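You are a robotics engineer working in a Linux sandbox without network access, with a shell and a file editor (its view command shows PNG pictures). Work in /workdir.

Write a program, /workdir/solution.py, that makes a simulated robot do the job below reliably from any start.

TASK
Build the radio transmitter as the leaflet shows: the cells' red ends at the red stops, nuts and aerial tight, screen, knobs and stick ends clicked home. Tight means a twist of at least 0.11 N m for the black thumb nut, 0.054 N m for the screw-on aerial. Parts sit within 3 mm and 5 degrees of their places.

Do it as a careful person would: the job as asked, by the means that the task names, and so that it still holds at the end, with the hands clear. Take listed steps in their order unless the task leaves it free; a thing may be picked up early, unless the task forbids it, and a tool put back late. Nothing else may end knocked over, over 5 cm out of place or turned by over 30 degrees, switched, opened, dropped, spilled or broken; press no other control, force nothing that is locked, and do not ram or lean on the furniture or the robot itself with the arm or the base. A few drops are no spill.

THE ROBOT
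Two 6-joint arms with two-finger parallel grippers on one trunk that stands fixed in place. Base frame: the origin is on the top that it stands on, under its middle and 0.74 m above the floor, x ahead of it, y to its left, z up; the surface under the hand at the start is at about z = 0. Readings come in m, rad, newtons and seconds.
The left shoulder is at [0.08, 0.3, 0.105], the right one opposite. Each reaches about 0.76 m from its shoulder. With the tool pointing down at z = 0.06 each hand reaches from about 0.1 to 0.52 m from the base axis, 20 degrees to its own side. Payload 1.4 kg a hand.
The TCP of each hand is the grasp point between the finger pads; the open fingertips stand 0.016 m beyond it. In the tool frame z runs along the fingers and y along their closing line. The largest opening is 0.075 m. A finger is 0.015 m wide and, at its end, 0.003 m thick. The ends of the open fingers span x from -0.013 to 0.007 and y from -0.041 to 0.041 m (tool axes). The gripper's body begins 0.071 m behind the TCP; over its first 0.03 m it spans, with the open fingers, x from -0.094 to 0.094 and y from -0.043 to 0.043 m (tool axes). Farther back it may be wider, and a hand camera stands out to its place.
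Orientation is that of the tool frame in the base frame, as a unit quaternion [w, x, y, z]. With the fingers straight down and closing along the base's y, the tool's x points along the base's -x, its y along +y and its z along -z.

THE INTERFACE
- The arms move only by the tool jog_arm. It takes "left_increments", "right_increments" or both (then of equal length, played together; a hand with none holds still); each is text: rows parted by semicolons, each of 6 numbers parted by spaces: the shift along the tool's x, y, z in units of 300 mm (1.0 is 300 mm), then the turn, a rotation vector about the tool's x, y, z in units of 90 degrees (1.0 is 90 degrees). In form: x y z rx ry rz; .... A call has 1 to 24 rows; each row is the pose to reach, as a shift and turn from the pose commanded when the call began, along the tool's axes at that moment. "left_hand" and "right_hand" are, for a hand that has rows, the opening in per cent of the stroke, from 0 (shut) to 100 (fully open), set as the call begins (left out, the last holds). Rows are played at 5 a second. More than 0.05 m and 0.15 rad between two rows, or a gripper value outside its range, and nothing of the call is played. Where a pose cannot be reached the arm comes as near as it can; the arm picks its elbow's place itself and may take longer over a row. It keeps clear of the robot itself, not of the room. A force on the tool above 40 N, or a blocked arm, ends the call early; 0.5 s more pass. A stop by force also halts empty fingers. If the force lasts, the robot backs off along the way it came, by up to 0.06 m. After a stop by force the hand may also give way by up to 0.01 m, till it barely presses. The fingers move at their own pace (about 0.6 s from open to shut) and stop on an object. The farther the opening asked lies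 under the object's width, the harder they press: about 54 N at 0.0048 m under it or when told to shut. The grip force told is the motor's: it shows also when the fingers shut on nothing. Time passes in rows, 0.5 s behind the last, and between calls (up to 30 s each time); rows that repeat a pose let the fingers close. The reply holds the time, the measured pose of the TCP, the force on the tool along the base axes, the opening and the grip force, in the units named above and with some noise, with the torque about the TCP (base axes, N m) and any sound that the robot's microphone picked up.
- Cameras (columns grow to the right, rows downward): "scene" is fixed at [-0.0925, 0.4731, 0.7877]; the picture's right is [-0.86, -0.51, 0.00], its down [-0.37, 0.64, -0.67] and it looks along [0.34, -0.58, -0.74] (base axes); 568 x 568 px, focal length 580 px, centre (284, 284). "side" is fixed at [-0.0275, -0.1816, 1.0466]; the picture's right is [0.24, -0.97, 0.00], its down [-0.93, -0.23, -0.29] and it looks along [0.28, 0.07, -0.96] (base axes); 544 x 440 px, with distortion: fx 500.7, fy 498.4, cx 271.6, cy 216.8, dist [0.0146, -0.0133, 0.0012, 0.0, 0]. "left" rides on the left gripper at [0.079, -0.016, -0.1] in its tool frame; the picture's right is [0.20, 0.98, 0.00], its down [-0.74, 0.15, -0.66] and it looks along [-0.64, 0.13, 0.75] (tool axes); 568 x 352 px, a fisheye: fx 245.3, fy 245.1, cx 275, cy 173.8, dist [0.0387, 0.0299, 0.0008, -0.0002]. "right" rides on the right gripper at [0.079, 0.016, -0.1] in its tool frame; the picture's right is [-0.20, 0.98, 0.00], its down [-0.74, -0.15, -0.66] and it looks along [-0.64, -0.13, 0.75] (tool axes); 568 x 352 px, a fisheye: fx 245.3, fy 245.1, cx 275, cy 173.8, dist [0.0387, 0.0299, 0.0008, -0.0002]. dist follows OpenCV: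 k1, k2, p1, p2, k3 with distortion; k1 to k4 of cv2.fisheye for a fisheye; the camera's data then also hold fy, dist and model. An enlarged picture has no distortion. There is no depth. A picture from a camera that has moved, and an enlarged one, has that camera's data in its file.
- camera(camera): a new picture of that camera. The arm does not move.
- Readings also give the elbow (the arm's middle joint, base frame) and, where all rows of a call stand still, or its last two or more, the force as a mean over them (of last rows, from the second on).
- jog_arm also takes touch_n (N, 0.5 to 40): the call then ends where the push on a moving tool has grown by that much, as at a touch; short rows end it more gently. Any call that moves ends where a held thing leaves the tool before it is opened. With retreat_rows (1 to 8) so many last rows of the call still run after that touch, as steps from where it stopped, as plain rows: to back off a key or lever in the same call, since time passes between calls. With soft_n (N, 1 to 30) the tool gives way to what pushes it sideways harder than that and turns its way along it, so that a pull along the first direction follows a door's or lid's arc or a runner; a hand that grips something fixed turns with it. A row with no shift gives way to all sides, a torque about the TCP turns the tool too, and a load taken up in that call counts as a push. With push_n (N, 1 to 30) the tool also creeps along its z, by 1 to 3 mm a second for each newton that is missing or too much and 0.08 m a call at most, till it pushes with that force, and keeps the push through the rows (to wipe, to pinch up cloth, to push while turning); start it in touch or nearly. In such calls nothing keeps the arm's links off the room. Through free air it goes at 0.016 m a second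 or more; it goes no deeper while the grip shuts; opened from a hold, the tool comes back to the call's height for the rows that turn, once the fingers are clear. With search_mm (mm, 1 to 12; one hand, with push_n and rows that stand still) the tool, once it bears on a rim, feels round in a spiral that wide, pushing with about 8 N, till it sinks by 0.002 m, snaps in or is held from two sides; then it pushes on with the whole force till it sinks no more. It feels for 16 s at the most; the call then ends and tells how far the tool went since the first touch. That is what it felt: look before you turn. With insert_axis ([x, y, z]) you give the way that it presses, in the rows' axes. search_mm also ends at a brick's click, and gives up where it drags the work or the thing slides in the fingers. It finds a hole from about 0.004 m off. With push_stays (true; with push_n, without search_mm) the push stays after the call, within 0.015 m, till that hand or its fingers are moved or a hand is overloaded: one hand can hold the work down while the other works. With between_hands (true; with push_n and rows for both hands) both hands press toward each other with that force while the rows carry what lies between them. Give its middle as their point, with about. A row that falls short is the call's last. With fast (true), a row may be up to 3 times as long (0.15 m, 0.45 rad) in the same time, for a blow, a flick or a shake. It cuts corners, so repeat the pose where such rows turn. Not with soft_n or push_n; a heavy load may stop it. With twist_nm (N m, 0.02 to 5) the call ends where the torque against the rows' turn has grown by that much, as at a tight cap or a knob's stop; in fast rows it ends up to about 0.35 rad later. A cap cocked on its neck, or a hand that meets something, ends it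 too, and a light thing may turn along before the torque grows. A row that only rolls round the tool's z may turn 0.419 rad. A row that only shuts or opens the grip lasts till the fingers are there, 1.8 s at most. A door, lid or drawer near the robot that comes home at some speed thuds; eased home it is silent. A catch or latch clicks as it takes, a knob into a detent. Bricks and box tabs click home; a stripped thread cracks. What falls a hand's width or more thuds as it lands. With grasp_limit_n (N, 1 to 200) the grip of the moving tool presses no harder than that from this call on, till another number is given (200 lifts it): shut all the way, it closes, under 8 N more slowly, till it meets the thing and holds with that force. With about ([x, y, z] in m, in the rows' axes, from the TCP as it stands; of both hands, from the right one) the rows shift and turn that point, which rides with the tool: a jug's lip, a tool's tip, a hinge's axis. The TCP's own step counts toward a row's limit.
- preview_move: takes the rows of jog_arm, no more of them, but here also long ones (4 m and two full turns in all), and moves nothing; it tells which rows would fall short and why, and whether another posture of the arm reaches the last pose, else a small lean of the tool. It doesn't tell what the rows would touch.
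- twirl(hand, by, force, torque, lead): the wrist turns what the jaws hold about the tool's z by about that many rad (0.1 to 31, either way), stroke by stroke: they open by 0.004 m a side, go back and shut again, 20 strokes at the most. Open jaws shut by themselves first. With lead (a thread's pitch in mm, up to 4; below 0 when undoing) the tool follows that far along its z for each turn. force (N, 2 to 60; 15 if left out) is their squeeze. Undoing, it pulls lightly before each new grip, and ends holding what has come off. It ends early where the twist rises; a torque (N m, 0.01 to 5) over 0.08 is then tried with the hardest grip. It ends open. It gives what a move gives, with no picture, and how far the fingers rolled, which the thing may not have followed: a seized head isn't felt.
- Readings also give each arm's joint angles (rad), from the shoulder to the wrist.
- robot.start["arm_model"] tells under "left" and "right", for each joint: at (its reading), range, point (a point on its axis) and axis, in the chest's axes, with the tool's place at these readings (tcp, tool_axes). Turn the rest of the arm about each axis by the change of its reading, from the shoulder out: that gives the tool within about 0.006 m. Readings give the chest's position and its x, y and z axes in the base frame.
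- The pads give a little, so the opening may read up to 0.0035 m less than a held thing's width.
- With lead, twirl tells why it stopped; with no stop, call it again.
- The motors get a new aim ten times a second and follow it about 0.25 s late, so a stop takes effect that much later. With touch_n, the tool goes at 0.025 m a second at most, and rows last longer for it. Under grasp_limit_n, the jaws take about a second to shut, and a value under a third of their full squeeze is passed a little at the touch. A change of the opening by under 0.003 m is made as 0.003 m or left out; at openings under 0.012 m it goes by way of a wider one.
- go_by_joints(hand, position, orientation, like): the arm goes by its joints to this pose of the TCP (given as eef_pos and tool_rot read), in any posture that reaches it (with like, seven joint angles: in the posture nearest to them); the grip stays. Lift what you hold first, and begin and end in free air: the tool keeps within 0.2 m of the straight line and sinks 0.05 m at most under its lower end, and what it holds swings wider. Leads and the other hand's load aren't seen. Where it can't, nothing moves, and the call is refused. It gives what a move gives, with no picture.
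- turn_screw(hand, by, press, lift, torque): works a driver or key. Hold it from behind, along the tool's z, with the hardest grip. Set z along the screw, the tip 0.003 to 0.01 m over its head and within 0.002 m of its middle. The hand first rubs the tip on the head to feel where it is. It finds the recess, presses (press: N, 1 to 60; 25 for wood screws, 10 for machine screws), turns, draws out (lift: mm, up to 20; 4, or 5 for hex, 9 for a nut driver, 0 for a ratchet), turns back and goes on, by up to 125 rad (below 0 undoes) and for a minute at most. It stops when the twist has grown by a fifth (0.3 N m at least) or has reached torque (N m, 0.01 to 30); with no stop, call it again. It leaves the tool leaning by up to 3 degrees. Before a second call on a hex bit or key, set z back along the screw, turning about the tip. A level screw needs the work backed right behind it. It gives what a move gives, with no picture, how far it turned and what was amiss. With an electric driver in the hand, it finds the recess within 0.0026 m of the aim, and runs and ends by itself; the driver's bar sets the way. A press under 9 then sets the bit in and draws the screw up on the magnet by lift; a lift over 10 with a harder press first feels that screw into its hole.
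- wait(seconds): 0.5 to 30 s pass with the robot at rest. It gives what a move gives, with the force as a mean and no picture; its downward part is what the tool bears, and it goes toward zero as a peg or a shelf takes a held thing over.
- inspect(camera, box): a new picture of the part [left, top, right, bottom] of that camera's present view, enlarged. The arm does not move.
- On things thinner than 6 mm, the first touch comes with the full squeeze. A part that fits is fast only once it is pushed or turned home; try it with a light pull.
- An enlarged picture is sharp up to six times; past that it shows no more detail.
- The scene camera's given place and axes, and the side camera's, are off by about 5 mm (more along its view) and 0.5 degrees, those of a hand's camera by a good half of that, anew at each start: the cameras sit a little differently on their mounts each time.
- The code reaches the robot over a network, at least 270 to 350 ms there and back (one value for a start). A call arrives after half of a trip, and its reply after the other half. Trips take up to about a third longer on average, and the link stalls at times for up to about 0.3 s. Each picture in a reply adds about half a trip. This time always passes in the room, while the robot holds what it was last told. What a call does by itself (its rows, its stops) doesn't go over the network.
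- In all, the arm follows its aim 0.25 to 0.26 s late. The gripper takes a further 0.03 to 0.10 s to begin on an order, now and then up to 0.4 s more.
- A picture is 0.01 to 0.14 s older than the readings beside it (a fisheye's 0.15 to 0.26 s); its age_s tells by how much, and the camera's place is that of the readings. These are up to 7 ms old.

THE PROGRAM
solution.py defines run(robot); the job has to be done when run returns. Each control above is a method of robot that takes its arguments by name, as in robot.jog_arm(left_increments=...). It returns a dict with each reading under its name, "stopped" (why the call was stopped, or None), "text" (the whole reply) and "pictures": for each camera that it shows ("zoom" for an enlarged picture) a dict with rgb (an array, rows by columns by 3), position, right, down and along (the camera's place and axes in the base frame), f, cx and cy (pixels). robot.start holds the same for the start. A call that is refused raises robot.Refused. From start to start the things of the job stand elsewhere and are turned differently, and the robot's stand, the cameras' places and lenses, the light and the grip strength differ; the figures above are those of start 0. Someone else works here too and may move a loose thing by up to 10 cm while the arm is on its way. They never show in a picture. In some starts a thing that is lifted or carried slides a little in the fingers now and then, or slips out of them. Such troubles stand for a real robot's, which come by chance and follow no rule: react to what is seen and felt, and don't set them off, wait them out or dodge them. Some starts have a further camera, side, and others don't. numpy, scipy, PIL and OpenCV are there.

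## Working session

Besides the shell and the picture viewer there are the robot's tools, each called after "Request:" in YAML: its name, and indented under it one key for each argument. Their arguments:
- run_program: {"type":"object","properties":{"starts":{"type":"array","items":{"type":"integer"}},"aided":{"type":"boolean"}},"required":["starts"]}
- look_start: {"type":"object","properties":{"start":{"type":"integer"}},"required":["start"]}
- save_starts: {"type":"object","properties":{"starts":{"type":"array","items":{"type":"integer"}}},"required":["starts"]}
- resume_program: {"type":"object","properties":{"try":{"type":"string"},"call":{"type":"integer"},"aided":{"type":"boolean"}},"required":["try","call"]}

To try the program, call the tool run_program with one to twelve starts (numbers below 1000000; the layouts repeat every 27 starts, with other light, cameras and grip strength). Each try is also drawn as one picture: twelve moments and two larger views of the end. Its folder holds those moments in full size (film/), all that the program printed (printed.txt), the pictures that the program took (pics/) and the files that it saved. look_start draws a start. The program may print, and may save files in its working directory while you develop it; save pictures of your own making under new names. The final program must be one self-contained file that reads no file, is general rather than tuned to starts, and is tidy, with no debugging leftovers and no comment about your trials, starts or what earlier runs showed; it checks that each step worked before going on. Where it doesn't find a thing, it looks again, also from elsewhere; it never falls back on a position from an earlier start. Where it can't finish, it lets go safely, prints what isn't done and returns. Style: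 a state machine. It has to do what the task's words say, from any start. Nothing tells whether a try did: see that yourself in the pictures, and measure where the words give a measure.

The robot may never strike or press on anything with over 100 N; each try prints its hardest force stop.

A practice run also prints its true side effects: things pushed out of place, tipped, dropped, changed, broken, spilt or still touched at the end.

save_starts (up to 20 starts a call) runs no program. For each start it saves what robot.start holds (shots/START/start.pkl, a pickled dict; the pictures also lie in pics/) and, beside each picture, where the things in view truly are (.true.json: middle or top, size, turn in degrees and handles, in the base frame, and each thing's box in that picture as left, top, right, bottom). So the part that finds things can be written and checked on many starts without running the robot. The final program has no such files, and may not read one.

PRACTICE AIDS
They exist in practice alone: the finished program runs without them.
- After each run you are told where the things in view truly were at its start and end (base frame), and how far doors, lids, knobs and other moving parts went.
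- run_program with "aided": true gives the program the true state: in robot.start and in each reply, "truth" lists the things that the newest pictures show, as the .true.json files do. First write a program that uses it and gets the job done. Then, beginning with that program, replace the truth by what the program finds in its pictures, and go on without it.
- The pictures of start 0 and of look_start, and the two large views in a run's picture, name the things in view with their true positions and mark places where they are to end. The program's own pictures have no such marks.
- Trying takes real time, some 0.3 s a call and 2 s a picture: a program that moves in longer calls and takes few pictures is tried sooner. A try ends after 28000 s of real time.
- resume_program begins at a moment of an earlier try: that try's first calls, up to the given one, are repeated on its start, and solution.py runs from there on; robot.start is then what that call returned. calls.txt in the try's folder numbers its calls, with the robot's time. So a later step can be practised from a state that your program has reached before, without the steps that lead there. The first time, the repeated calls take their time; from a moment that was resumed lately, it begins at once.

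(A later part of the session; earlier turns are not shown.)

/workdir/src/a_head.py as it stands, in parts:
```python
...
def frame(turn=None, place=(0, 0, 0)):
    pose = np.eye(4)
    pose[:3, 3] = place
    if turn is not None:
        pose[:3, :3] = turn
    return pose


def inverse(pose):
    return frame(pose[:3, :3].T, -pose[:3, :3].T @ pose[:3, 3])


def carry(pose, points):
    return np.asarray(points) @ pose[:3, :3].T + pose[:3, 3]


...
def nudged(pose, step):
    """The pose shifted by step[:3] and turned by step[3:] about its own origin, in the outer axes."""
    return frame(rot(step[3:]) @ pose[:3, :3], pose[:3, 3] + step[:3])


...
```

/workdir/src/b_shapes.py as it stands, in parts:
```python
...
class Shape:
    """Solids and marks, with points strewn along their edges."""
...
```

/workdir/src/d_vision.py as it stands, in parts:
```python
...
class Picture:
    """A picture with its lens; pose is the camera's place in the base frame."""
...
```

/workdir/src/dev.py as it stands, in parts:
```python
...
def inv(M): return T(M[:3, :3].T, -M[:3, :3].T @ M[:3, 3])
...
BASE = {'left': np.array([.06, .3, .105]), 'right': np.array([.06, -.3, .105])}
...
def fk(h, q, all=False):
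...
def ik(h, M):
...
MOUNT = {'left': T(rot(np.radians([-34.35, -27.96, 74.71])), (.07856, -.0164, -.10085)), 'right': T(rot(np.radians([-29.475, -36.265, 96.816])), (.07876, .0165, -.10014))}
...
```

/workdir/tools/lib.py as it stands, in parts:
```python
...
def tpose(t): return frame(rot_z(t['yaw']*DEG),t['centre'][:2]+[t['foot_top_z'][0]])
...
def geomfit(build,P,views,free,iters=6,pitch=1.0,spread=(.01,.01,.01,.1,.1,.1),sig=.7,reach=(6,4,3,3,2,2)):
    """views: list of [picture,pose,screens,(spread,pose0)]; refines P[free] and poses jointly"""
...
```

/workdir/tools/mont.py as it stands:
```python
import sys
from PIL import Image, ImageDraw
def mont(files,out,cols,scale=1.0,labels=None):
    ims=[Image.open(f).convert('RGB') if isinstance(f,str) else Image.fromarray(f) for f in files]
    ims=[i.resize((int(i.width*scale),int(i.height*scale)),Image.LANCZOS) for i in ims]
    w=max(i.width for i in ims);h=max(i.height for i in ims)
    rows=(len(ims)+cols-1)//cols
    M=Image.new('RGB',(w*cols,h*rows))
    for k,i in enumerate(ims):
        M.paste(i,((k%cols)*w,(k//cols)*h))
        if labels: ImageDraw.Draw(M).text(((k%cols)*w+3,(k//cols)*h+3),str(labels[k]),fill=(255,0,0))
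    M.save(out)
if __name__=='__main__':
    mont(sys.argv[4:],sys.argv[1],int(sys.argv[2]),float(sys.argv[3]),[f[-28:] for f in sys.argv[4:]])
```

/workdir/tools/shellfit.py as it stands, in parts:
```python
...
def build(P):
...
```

View /workdir/view/a.png

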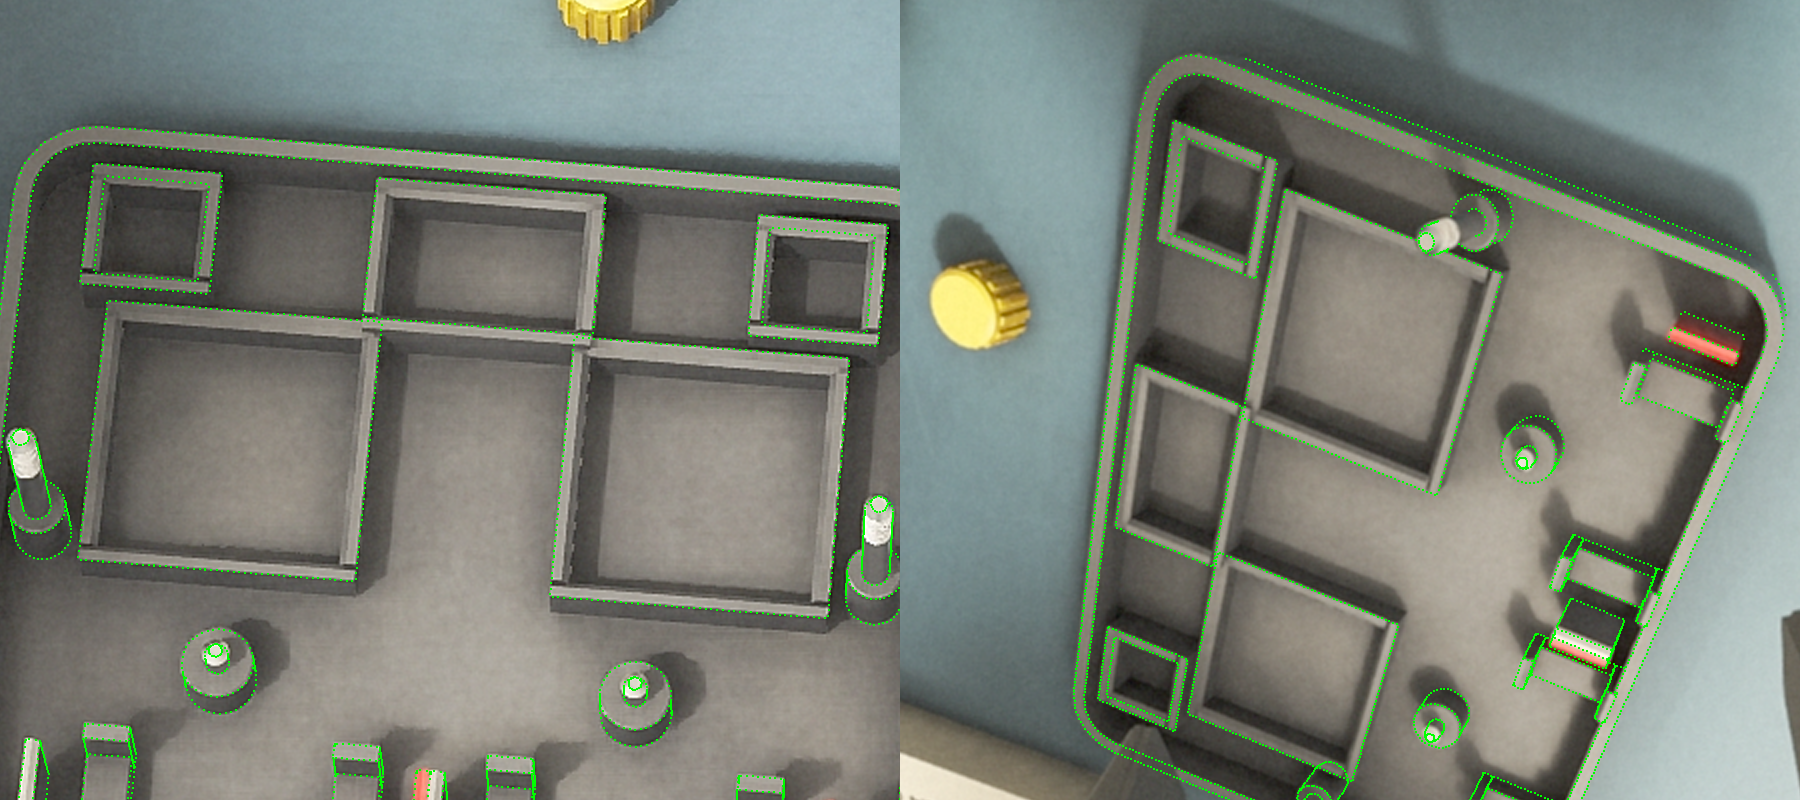

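```bash
cd /workdir/tools; cat > shellfit3.py <<'E'
from shellfit import *
V=pickle.load(open('/workdir/view/shellviews.pkl','rb'));LL={s:pickle.load(open(f'/workdir/runs/006_start{s}/log.pkl','rb')) for s in(1,6,7,10)}
P=pickle.load(open('/workdir/view/shellP.pkl','rb'));P.update(gw=2.1,mw=29.2)
views=[[Picture(LL[s][i]),m@frame(None,(0,0,-.003)),()] for s,i,m,sc in V[::3]]
P=geomfit(build,P,views,list(P),5,1.0,reach=(3,2,2,2,2))
pickle.dump(P,open('/workdir/view/shellP.pkl','wb'))
S=Shape(build(P),1.);out=[]
for s,i,m,sc in V:
    p=LL[s][i];pic=Picture(p)
    f=Fit(pic,S,m@frame(None,(0,0,-.003)),(.015,.015,.015,.08,.08,.08),(),(8,5,3,2,2))
    out.append(dict(s=s,i=i,cam=p['cam'],campose=pic.pose,pose=f.pose,W=f.weight,score=f.score,reading=p['reading'],truth=tpose(p['tag'])))
pickle.dump(out,open('/workdir/view/obs.pkl','wb'))
print(np.percentile([o['score'] for o in out],[0,5,50,100]))
for o in out[:6]: print(np.sqrt(np.diag(np.linalg.inv(o['W'])))*[1e3,1e3,1e3,57,57,57],gap(o['pose'],o['truth'])*[1e3,1e3,1e3,57,57,57])
E
export OMP_NUM_THREADS=1 OPENBLAS_NUM_THREADS=1; time python3 shellfit3.py
cat > armfit.py <<'E'
from lib import *
sys.path.insert(0,'/workdir/src')
import dev
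from scipy.optimize import least_squares
O=pickle.load(open('/workdir/view/obs.pkl','rb'))
SC=np.array([1e3,1e3,1e3,57.3,57.3,57.3])
for s in (1,6):
  for h in('left',):
    print(s,h)
    for o in [o for o in O if o['s']==s and o['cam']==h]:
        Ct=o['truth']@inverse(o['pose'])@o['campose']
        q=dev.ik(h,o['campose']@inverse(dev.MOUNT[h]));qt=dev.ik(h,Ct@inverse(dev.MOUNT[h]))
        r=o['reading'];qq=r[h+'_tool_rot'];Tr=frame(Rotation.from_quat(qq[1:]+qq[:1]).as_matrix(),r[h+'_eef_pos'])
        print(q.round(2),((qt-q)*57.3).round(1) if qt is not None else None,(gap(Ct@inverse(dev.MOUNT[h]),Tr)*SC).round(1),(gap(o['campose']@inverse(dev.MOUNT[h]),Tr)*SC).round(1)[:3])
E
python3 armfit.py
```

```text
floor=3.31(0.09) rad=13.80(0.07) rim=17.35(0.07) wall=3.14(0.01) gx=42.00(0.02) gy=13.97(0.02) gz=12.39(0.08) gs=49.38(0.03) gw=2.18(0.02) tx=59.97(0.02) ty=51.95(0.03) tz=15.45(0.08) ts=23.25(0.04) tw=2.25(0.03) sx=74.44(0.02) sy=-2.99(0.02) sbd=10.02(0.05) sbz=16.95(0.11) sd=4.88(0.04) stz=48.44(0.36) std=2.86(0.08) cx=35.48(0.01) ck=21.99(0.01) cy=-55.28(0.02) cz=9.88(0.09) cl=7.97(0.03) cw=9.38(0.02) ct=2.65(0.03) ch=19.02(0.09) px=34.26(0.02) pz=22.73(0.10) pt=2.49(0.04) pw=14.19(0.05) my=51.99(0.03) mz=14.42(0.09) ml=41.11(0.06) mw=31.23(0.06) b1=-39.98(0.04) b2=34.00(0.04) by=-28.02(0.03) bd=12.62(0.05) bz=12.76(0.11) nd=4.15(0.09) nz=16.77(0.37) nt=19.28(0.16) ntd=2.46(0.10) score 0.778 62
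[0.546 0.601 0.799 0.894]
[0.567 0.149 1.482 0.32  0.311 0.096] [-6.052  4.547 -1.415 -0.053  0.143 -0.023]
[0.474 0.363 1.849 0.586 0.588 0.123] [ 2.814 -3.252  3.728  0.006  0.126 -0.19 ]
[0.166 0.207 0.436 0.286 0.366 0.12 ] [ 6.132  8.573 -3.804  1.804  0.864  1.371]
[0.107 0.355 0.406 0.21  0.247 0.106] [-0.973  3.706 -4.918  1.513  2.729  1.365]
[0.253 0.195 0.53  0.321 0.341 0.136] [ 4.633 13.164 -5.129  1.913  1.114  1.344]
[0.283 0.132 0.405 0.28  0.268 0.138] [ 5.436 14.846 -2.956  1.702  1.171  1.485]
1 left
[-0.85  0.22  1.59  1.28 -0.03  0.46] [-1.3 -2.3  2.  -1.6  0.5  0.1] [-6.8 -4.2  2.8 -1.8 -0.9 -1.4] [ 0.5 -0.1  0.3]
[-0.29  0.2   1.49  1.45  0.57  0.58] [-0.  -3.1  2.7 -1.8  0.7  1.6] [-4.6 -0.4  3.3 -1.5 -2.7 -1.4] [ 0.3 -0.7 -0.1]
[-0.84  0.17  1.42  1.49  0.05  0.08] [-1.7 -2.   1.4 -1.6  0.4 -0.3] [-7.3 -5.8  3.1 -2.  -1.  -1.5] [ 0.2 -0.  -0.2]
[-1.    0.21  1.38  1.38 -0.11 -0.59] [-2.3 -1.5  1.3 -1.7 -0.3 -0.8] [-9.4 -8.1  2.8 -1.8 -1.1 -1.5] [ 0.8 -0.3  0. ]
[-0.71  0.12  1.63  1.33 -0.05 -1.88] [-1.8 -1.5  0.7 -1.7 -0.5 -0.1] [-3.5 -8.8  5.4 -1.3 -2.2 -1.6] [ 0.4 -0.3  0. ]
[-0.83  0.01  1.81  1.09 -0.13 -1.  ] [-2.4 -1.7  0.9 -1.4 -0.6 -0.8] [-7.3 -8.9  4.7 -1.5 -1.8 -1.5] [ 0.5 -0.3 -0.1]
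[-0.85  0.15  1.59  1.43  0.01  1.97] [-0.7 -1.2  0.4 -0.6  0.1  0.7] [-2.  -3.6  4.5 -1.1 -0.8 -1.3] [ 0.5 -0.1  0. ]
[-0.93  0.32  1.5   1.32 -0.29 -0.43] [-2.  -1.5  1.5 -1.6  0.4 -0.6] [-8.8 -8.4  1.  -1.7 -0.8 -1.4] [0.7 0.  0.1]
[-0.77  0.19  1.49  1.45  0.05  0.65] [-1.3 -2.4  1.8 -1.5  0.6  0.3] [-6.8 -4.6  3.  -1.8 -1.  -1.6] [ 0.4 -0.2 -0.1]
[-1.13  0.26  1.46  1.4  -0.33 -0.64] [-2.4 -0.9  0.8 -1.3  0.1 -1.1] [-10.9  -9.3   0.3  -1.7  -0.5  -1.4] [ 0.6 -0.3 -0.1]
[-0.79  0.02  1.81  1.28 -0.01  1.3 ] [-1.1 -2.2  1.2 -0.7  0.5  0.5] [-5.3 -3.4  4.  -1.5 -0.8 -1.7] [ 0.6 -0.2  0.1]
[-0.91 -0.03  1.69  1.39 -0.09 -0.59] [-2.7 -1.7  0.7 -1.2 -0.1 -1.3] [-8.7 -8.4  3.1 -1.9 -1.4 -1.5] [ 0.7 -0.1 -0.3]
[-0.85  0.1   1.51  1.47  0.01  0.38] [-1.8 -2.3  1.5 -1.4  0.4 -0.2] [-8.1 -5.4  2.8 -1.9 -1.1 -1.6] [ 0.6 -0.3 -0.3]
[-0.77  0.01  1.71  1.37  0.2   2.03] [-0.6 -1.4  0.6 -0.7  0.   1.1] [-1.7 -3.   4.9 -1.1 -1.2 -1.6] [ 0.7 -0.4  0.3]
[-0.82  0.22  1.49  1.46 -0.02  1.29] [-0.7 -1.8  1.3 -1.   0.7  0.6] [-4.2 -3.5  3.2 -1.8 -0.5 -1.2] [ 0.6 -0.3 -0.1]
[-0.94  0.33  1.48  1.48 -0.1   1.64] [-0.7 -1.2  0.7 -0.9  0.7  0.5] [-2.8 -4.8  2.7 -1.5 -0.2 -1. ] [ 0.8 -0.   0.2]
[-0.81  0.42  1.32  1.49 -0.01  1.52] [-0.7 -1.8  1.7 -1.5  0.5  0.9] [-3.6 -4.1  2.9 -1.6 -0.6 -1.5] [ 0.6 -0.  -0.1]
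[-0.87  0.38  1.38  1.25 -0.11 -0.61] [-1.7 -1.9  2.  -2.2 -0.  -0.2] [-7.8 -7.9  2.6 -1.7 -1.3 -1.5] [ 0.5 -0.2 -0.2]
[-0.87  0.18  1.52  1.4  -0.    1.25] [-0.9 -1.9  1.3 -1.   0.5  0.5] [-4.9 -3.3  3.6 -1.5 -0.6 -1.5] [ 0.8 -0.3  0.2]
[-0.61  0.22  1.59  1.25 -0.01 -1.43] [-1.8 -1.7  0.9 -1.8 -0.4 -0.1] [-4.  -9.2  5.3 -1.2 -2.2 -1.6] [ 0.4 -0.1 -0.4]
[-0.92  0.26  1.44  1.42 -0.05  1.38] [-0.8 -1.6  1.2 -0.9  0.6  0.5] [-4.3 -3.4  3.2 -1.4 -0.3 -1.3] [ 1.  -0.5 -0. ]
[-0.57  0.16  1.72  1.14  0.45  1.48] [-0.1 -2.3  2.1 -1.3  0.3  1.7] [-2.6 -0.   3.6 -1.4 -1.8 -1.7] [ 0.6 -0.2  0.1]
6 left
[-0.99  0.61  0.94  1.45  0.05  0.19] [-1.1  0.4  0.9 -1.7 -1.9  0.8] [ 1.7 -5.7 -6.1  0.7 -1.9 -1.4] [ 0.5 -0.8  0.1]
[-1.16  0.45  1.2   1.3  -0.14 -0.05] [-0.   1.5 -1.9  0.7 -0.4  1.4] [ 4.  -3.9 -1.   0.7 -0.4 -1.3] [ 0.5 -0.6  0.1]
[-1.05  0.37  1.25  1.44 -0.02  1.18] [-1.6  0.1  1.4 -1.6 -2.   0.5] [-1.8 -6.3 -4.6  0.8 -1.8 -1.8] [ 0.4 -0.9  0.2]
[-1.16  0.39  1.3   1.32 -0.14  1.58] [-1.1  0.2  1.3 -1.4 -1.9  0.6] [-1.  -4.6 -4.1  0.9 -1.7 -1.4] [ 0.4 -1.1  0.2]
[-0.99  0.43  1.28  1.38 -0.06 -0.44] [-1.1  0.4  0.9 -2.  -1.9  1.1] [ 1.7 -4.6 -6.3  0.5 -1.9 -2. ] [-0.3 -0.3  0.4]
[-1.1   0.34  1.4   1.28  0.03  1.53] [-1.3  0.2  1.2 -1.4 -2.1  0.5] [-1.1 -4.7 -4.6  0.9 -2.  -1.5] [ 0.4 -1.1  0.2]
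[-1.02  0.51  1.14  1.43 -0.02  1.16] [-1.5  0.   1.5 -1.7 -1.9  0.6] [-2.3 -6.1 -4.9  0.9 -1.7 -1.9] [ 0.4 -0.7  0.2]
[-0.98  0.08  1.54  1.25  0.03  0.99] [-1.9  0.2  1.1 -1.5 -2.2  0.4] [-0.9 -6.4 -3.7  1.  -2.  -1.5] [ 0.7 -0.9  0.1]
[-0.93  0.39  1.25  1.48  0.05  1.36] [-1.7 -0.3  1.8 -1.8 -2.1  0.4] [-2.  -5.6 -4.3  1.  -1.8 -1.9] [ 0.4 -0.9  0.4]
[-0.88  0.34  1.31  1.27  0.07  0.78] [-1.6  0.2  1.  -1.6 -2.   0.6] [-0.4 -6.7 -4.6  1.  -1.8 -1.6] [ 0.7 -0.9  0.3]
[-1.04  0.41  1.31  1.39  0.02  1.45] [-1.3  0.   1.4 -1.6 -2.   0.5] [-0.9 -4.6 -4.4  0.8 -1.8 -1.6] [ 0.5 -1.   0.4]
[-0.78  0.61  1.    1.42  0.38 -0.07] [-0.7  2.6 -3.9  2.4 -1.1  1.2] [ 1.8 -3.7 -2.5  1.3 -0.3 -1.5] [ 0.2 -0.6  0.1]
[-1.04  0.52  1.12  1.42  0.    0.41] [-1.1  0.5  0.7 -1.6 -1.8  0.7] [ 1.1 -5.9 -5.8  0.7 -1.8 -1.6] [ 0.2 -0.9  0.3]
[-1.09  0.31  1.26  1.32 -0.02 -0.97] [-0.8  0.4  1.  -2.1 -2.1  1.2] [ 3.5 -4.5 -6.6  0.5 -2.4 -1.3] [ 0.  -0.6  0.5]
[-0.92  0.62  1.    1.49  0.04  1.55] [-1.6 -0.2  1.8 -1.7 -2.1  0.6] [-2.7 -5.8 -4.7  1.2 -1.7 -2. ] [ 0.6 -0.8  0.2]
[-0.96  0.58  0.99  1.46 -0.07 -1.37] [-0.6 -0.3  2.  -2.5 -2.1  1.3] [ 3.4 -2.1 -7.4  0.7 -2.2 -1.5] [ 0.1 -0.9  0.2]
[-1.06  0.57  1.12  1.47 -0.05  1.45] [-1.1  0.   1.5 -1.6 -1.8  0.7] [-0.6 -4.7 -5.   0.9 -1.6 -1.7] [ 0.3 -1.   0.1]
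[-1.26  0.39  1.36  1.28 -0.19  1.61] [-1.1  0.2  1.4 -1.5 -2.   0.6] [-1.2 -4.3 -4.3  0.8 -1.9 -1.3] [ 0.4 -1.   0.3]
[-0.94  0.55  1.15  1.35  0.05 -0.75] [-1.   0.2  1.1 -2.2 -2.1  1.1] [ 1.7 -4.2 -7.8  0.5 -2.4 -1.8] [ 0.1 -0.6  0.3]
[-1.15  0.48  1.25  1.33 -0.19  0.39] [-1.   0.8  0.4 -1.4 -1.7  0.8] [ 1.4 -6.  -4.8  0.7 -1.7 -1.5] [ 0.6 -0.5  0.5]
[-1.1   0.39  1.25  1.5  -0.07  1.64] [-1.5 -0.1  1.7 -1.7 -1.9  0.6] [-2.4 -5.2 -4.5  0.8 -1.7 -1.9] [ 0.1 -0.8  0.4]
[-0.7   0.23  1.65  1.02  0.23 -1.23] [-1.1  0.2  1.1 -2.2 -2.4  1. ] [ 1.4 -2.9 -8.5  1.2 -2.6 -1.4] [-0.5 -0.6  0.1]
real	0m32.084s
user	0m30.599s
sys	0m0.562s
```

```bash
cd /workdir/tools; cat > armfit.py <<'E'
from lib import *
sys.path.insert(0,'/workdir/src')
import dev
from scipy.optimize import least_squares
O=pickle.load(open('/workdir/view/obs.pkl','rb'))
SC=np.array([1e3,1e3,1e3,57.3,57.3,57.3])
def rd(o):
    h=o['cam'];r=o['reading'];qq=r[h+'_tool_rot'];return frame(Rotation.from_quat(qq[1:]+qq[:1]).as_matrix(),r[h+'_eef_pos'])
for s in (1,6,7,10):
  for h in('left','right'):
    A=[o for o in O if o['s']==s and o['cam']==h]
    G=np.array([gap(inverse(rd(o))@o['campose'],dev.MOUNT[h])*SC for o in A]);B=np.array([gap(o['campose']@inverse(dev.MOUNT[h]),rd(o))*SC for o in A])
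    print(s,h,'tool',G.mean(0).round(2),G.std(0).round(2),'base',B.mean(0)[:3].round(2),B.std(0)[:3].round(2))
def grav(h,q):
    F=dev.fk(h,q,True);ms=[(1.47,carry(F[1],[0,0,.13])),(1.0,carry(F[2],[-.05,0,.12])),(.47,carry(F[3],[0,0,.05])),(.4,carry(F[4],[0,0,0.02])),(.7,carry(F[5],[0.01,0,.07]))]
    ax=[F[0][:3,2],F[1][:3,1],F[2][:3,1],F[3][:3,1],F[4][:3,0],F[5][:3,2]]
    return np.array([sum(np.cross(c-F[j][:3,3],[0,0,-9.81*m])@ax[j] for m,c in ms[max(j-1,0):]) for j in range(6)])
for mode in ('off','off+grav','off+grav+base'):
 print(mode)
 for s in (1,6,7,10):
  for h in('left','right'):
    A=[o for o in O if o['s']==s and o['cam']==h and o['score']>.68]
    Q=[dev.ik(h,o['campose']@inverse(dev.MOUNT[h])) for o in A];Tq=[grav(h,q) for q in Q]
    LW=[np.linalg.cholesky(np.linalg.inv(np.linalg.inv(o['W'])*.5+np.diag(np.array([.1,.1,.1,.03,.03,.03])/SC)**2)).T for o in A]
    def errs(x):
        E=[]
        for o,q,t in zip(A,Q,Tq):
            qt=q+x[:6]*DEG+(x[12:18]*t*DEG if 'grav' in mode else 0)
            M=dev.fk(h,qt)
            if 'base' in mode: M=nudged(frame(None,dev.BASE[h]),x[21:27]/SC)@frame(None,-dev.BASE[h])@M
            C=M@nudged(dev.MOUNT[h],x[6:12]/SC)
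            sh=nudged(o['truth'],np.array([x[18],x[19],0,0,0,x[20]])/SC)
            E.append(gap(o['campose']@inverse(C)@sh,o['pose']))
        return np.array(E)
    pr=np.r_[[3]*6,[3]*3,[.4]*3,[1]*6,.3,.3,.3,[3]*3,[1]*3]
    r=least_squares(lambda x:np.r_[np.concatenate([L@e for L,e in zip(LW,errs(x))]),x/pr],np.zeros(27),loss='soft_l1',f_scale=2)
    x=r.x;print(s,h[0],len(A),'rms',np.sqrt(((errs(x)*SC)**2).mean(0)).round(2),'off',x[:6].round(1),'mnt',x[6:12].round(1),x[13:17].round(2) if 'grav' in mode else '',x[21:].round(1) if 'base' in mode else '')
E
export OMP_NUM_THREADS=1 OPENBLAS_NUM_THREADS=1; time python3 armfit.py
```

```text
1 left tool [-0.1   0.3   0.1   0.02 -0.01 -0.01] [0.47 0.41 0.19 0.05 0.05 0.05] base [ 0.58 -0.22 -0.03] [0.17 0.16 0.17]
1 right tool [-0.25 -0.1  -0.01 -0.05 -0.    0.02] [0.3  0.34 0.23 0.05 0.04 0.05] base [-0.09  0.45  0.02] [0.13 0.14 0.2 ]
6 left tool [-0.32  0.26 -0.13  0.   -0.01 -0.13] [0.43 0.69 0.2  0.03 0.06 0.03] base [ 0.31 -0.79  0.25] [0.29 0.21 0.12]
6 right tool [-0.25 -0.22  0.06 -0.02 -0.01 -0.11] [0.31 0.44 0.2  0.04 0.06 0.04] base [0.48 0.31 0.01] [0.22 0.15 0.18]
7 left tool [ 0.27 -0.1   0.02 -0.   -0.01  0.02] [0.32 0.45 0.18 0.06 0.05 0.03] base [-0.4   0.32 -0.05] [0.2  0.18 0.18]
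7 right tool [ 0.06 -0.18  0.04 -0.02 -0.01  0.02] [0.27 0.34 0.15 0.05 0.05 0.05] base [ 0.06 -0.35 -0.05] [0.12 0.22 0.13]
10 left tool [-0.07  0.33  0.21  0.02 -0.03 -0.04] [0.42 0.37 0.13 0.07 0.05 0.04] base [ 0.58 -0.24 -0.12] [0.16 0.25 0.13]
10 right tool [-0.27 -0.18  0.05 -0.02  0.01 -0.06] [0.29 0.31 0.16 0.07 0.05 0.05] base [-0.    0.33 -0.06] [0.17 0.18 0.17]
off
1 l 22 rms [0.43 0.45 0.36 0.16 0.38 0.14] off [-0.4 -0.   0.5 -2.2  0.5  1.3] mnt [ 2.9 -2.8 -5.8  0.3 -0.3  0.1]  
1 r 21 rms [0.7  0.58 0.55 0.25 0.61 0.14] off [-0.   0.2  0.9  0.1  1.4 -3.1] mnt [-1.7 -0.2 -3.5  0.1  0.5 -0.1]  
6 l 20 rms [0.65 0.6  0.33 0.16 0.3  0.16] off [-0.9  0.2  0.2 -0.6 -1.8  1.8] mnt [-1.8 -1.4  4.7  0.2 -0.3  0.1]  
6 r 22 rms [0.5  0.48 0.36 0.17 0.57 0.14] off [ 0.5  0.1  0.4 -1.5  0.2  1.9] mnt [-1.8 -1.9 -3.6 -0.   0.1  0.1]  
7 l 20 rms [0.62 0.65 0.44 0.3  0.66 0.17] off [ 1.3 -0.   2.3  0.6  0.3  1.9] mnt [ 0.1 -3.  -2.6 -0.2  0.4  0.1]  
7 r 13 rms [0.68 0.33 0.43 0.14 0.27 0.15] off [-0.3  0.4  0.9 -0.6 -0.8 -0.3] mnt [-2.  -0.4  2.6 -0.  -0.2  0. ]  
10 l 22 rms [0.46 0.52 0.42 0.24 0.62 0.14] off [-0.2  0.2  0.4 -1.8  0.5 -1.6] mnt [ 1.9 -2.7 -1.4 -0.5  0.2  0.1]  
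10 r 18 rms [0.7  0.56 0.4  0.13 0.28 0.14] off [-0.4  0.1  0.7  0.6  0.7  0.9] mnt [-2.9  0.1  0.6  0.1  0.2 -0. ]  
off+grav
1 l 22 rms [0.4  0.34 0.32 0.25 0.34 0.14] off [-0.8 -1.8  2.9 -2.1  0.5  1.6] mnt [ 3.2 -2.9 -3.9  0.4 -0.3  0.1] [ 0.13 -0.34  0.94  1.46] 
1 r 21 rms [0.68 0.53 0.48 0.27 0.67 0.13] off [-0.1  0.2  0.9  0.4  1.3 -3. ] mnt [-1.8 -0.1 -2.6  0.1  0.5 -0.1] [ 0.01 -0.06  0.5   0.37] 
6 l 20 rms [0.6  0.56 0.24 0.14 0.24 0.16] off [-0.9 -0.8 -1.  -0.4 -1.8  1.9] mnt [-2.  -1.2  7.1  0.3 -0.2  0.1] [0.08 0.21 0.57 0.68] 
6 r 22 rms [0.38 0.4  0.37 0.21 0.4  0.14] off [ 0.6 -2.1  2.3 -1.6  0.4  2. ] mnt [-2.7 -1.9 -2.4 -0.   0.4  0.1] [ 0.15 -0.15  0.69  1.72] 
7 l 20 rms [0.56 0.49 0.35 0.42 0.57 0.16] off [ 1.3 -1.3  4.5  0.5  0.3  2. ] mnt [-0.3 -2.8 -1.1 -0.1  0.6  0.1] [ 0.07 -0.34  0.87  0.89] 
7 r 13 rms [0.61 0.32 0.41 0.13 0.25 0.14] off [-0.3  0.7  2.4 -0.4 -0.8 -0.3] mnt [-2.  -0.2  3.5  0.  -0.2 -0. ] [-0.03 -0.34  0.63  0.07] 
10 l 22 rms [0.5  0.36 0.41 0.33 0.52 0.15] off [-0.4 -1.9  4.  -1.9  0.4 -1.3] mnt [ 2.  -2.8  0.1 -0.4  0.2  0.1] [ 0.14 -0.5   1.26  1.29] 
10 r 18 rms [0.7  0.43 0.35 0.15 0.36 0.13] off [-0.4  0.5  0.3  1.1  0.7  1.1] mnt [-3.1  0.   2.4  0.1  0.3  0. ] [-0.01 -0.08  0.9   0.43] 
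off+grav+base
1 l 22 rms [0.35 0.31 0.15 0.1  0.07 0.14] off [-0.1 -1.   1.  -1.8  0.6  1.5] mnt [ 3.  -2.2 -5.2  0.5 -0.3  0.1] [ 0.1  -0.09  0.58  1.15] [-5.7 -1.1 -3.2  0.1 -0.8 -0. ]
1 r 21 rms [0.7  0.41 0.18 0.09 0.1  0.12] off [ 0.1 -1.1  1.1  0.7  0.9 -3. ] mnt [-0.9 -1.  -2.9 -0.   0.2 -0. ] [ 0.1  -0.02  0.62  0.91] [ 3.6  6.  -4.6 -0.2 -1.2  0. ]
6 l 20 rms [0.55 0.47 0.28 0.13 0.1  0.15] off [-0.3 -1.4 -0.8 -0.2 -1.6  1.8] mnt [-2.1 -0.8  4.4  0.4 -0.1  0.1] [0.13 0.27 0.18 1.36] [-1.  -5.5 -5.2 -0.3 -0.8 -0. ]
6 r 22 rms [0.36 0.38 0.19 0.1  0.08 0.13] off [ 0.3 -0.5  1.3 -1.4  0.1  2. ] mnt [-2.3 -2.3 -2.5 -0.1  0.3  0.1] [ 0.08 -0.09  0.47  1.43] [-3.  -1.  -1.8  0.1 -1.   0. ]
7 l 20 rms [0.48 0.38 0.2  0.15 0.16 0.13] off [ 0.2 -1.1  4.1  0.8  0.6  2. ] mnt [ 0.6 -1.8 -0.2  0.2  0.4  0.1] [ 0.11 -0.3   0.91  1.23] [12.5 -5.1 -0.9  0.3 -1.2  0. ]
7 r 13 rms [0.48 0.26 0.08 0.13 0.07 0.11] off [-0.1 -1.5  0.1  0.3 -1.6 -0.3] mnt [-2.2 -0.7  1.7  0.  -0.1  0. ] [0.09 0.07 0.17 0.07] [ 4.3  0.5 -5.  -1.1 -0.6 -0. ]
10 l 22 rms [0.4  0.3  0.14 0.1  0.08 0.13] off [ 0.1 -0.9  1.8 -1.5  0.7 -1.4] mnt [ 1.9 -1.9 -1.4 -0.2  0.2  0. ] [ 0.11 -0.2   0.75  1.17] [-5.   0.2 -3.7  0.2 -1.1  0. ]
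10 r 18 rms [0.73 0.34 0.18 0.08 0.09 0.12] off [-0.1 -1.7  0.9  1.4  0.4  1. ] mnt [-2.8 -0.4  0.6  0.1  0.2  0. ] [ 0.09 -0.07  0.71  0.44] [ 5.1  3.1 -5.7 -0.6 -0.4 -0. ]
real	0m37.351s
user	0m36.583s
sys	0m0.043s
```

```bash
cd /workdir; ls; ls src tools view | head -100; wc -l src/* tools/*
```

```text
pics
runs
shots
solution.py
src
start0
tools
view
src:
__pycache__
a_head.py
b_shapes.py
d_vision.py
dev.py

tools:
armfit.py
lib.py
mont.py
rect.py
shellfit.py
shellfit2.py
shellfit3.py

view:
a.png
b.png
h0.png
h1.png
obs.pkl
shellP.pkl
shellviews.pkl
      0 src/__pycache__
     83 src/a_head.py
    135 src/b_shapes.py
    157 src/d_vision.py
     89 src/dev.py
     37 tools/armfit.py
     40 tools/lib.py
     14 tools/mont.py
     16 tools/rect.py
     33 tools/shellfit.py
     10 tools/shellfit2.py
     14 tools/shellfit3.py
    628 totalwc: src/__pycache__: Is a directory
```

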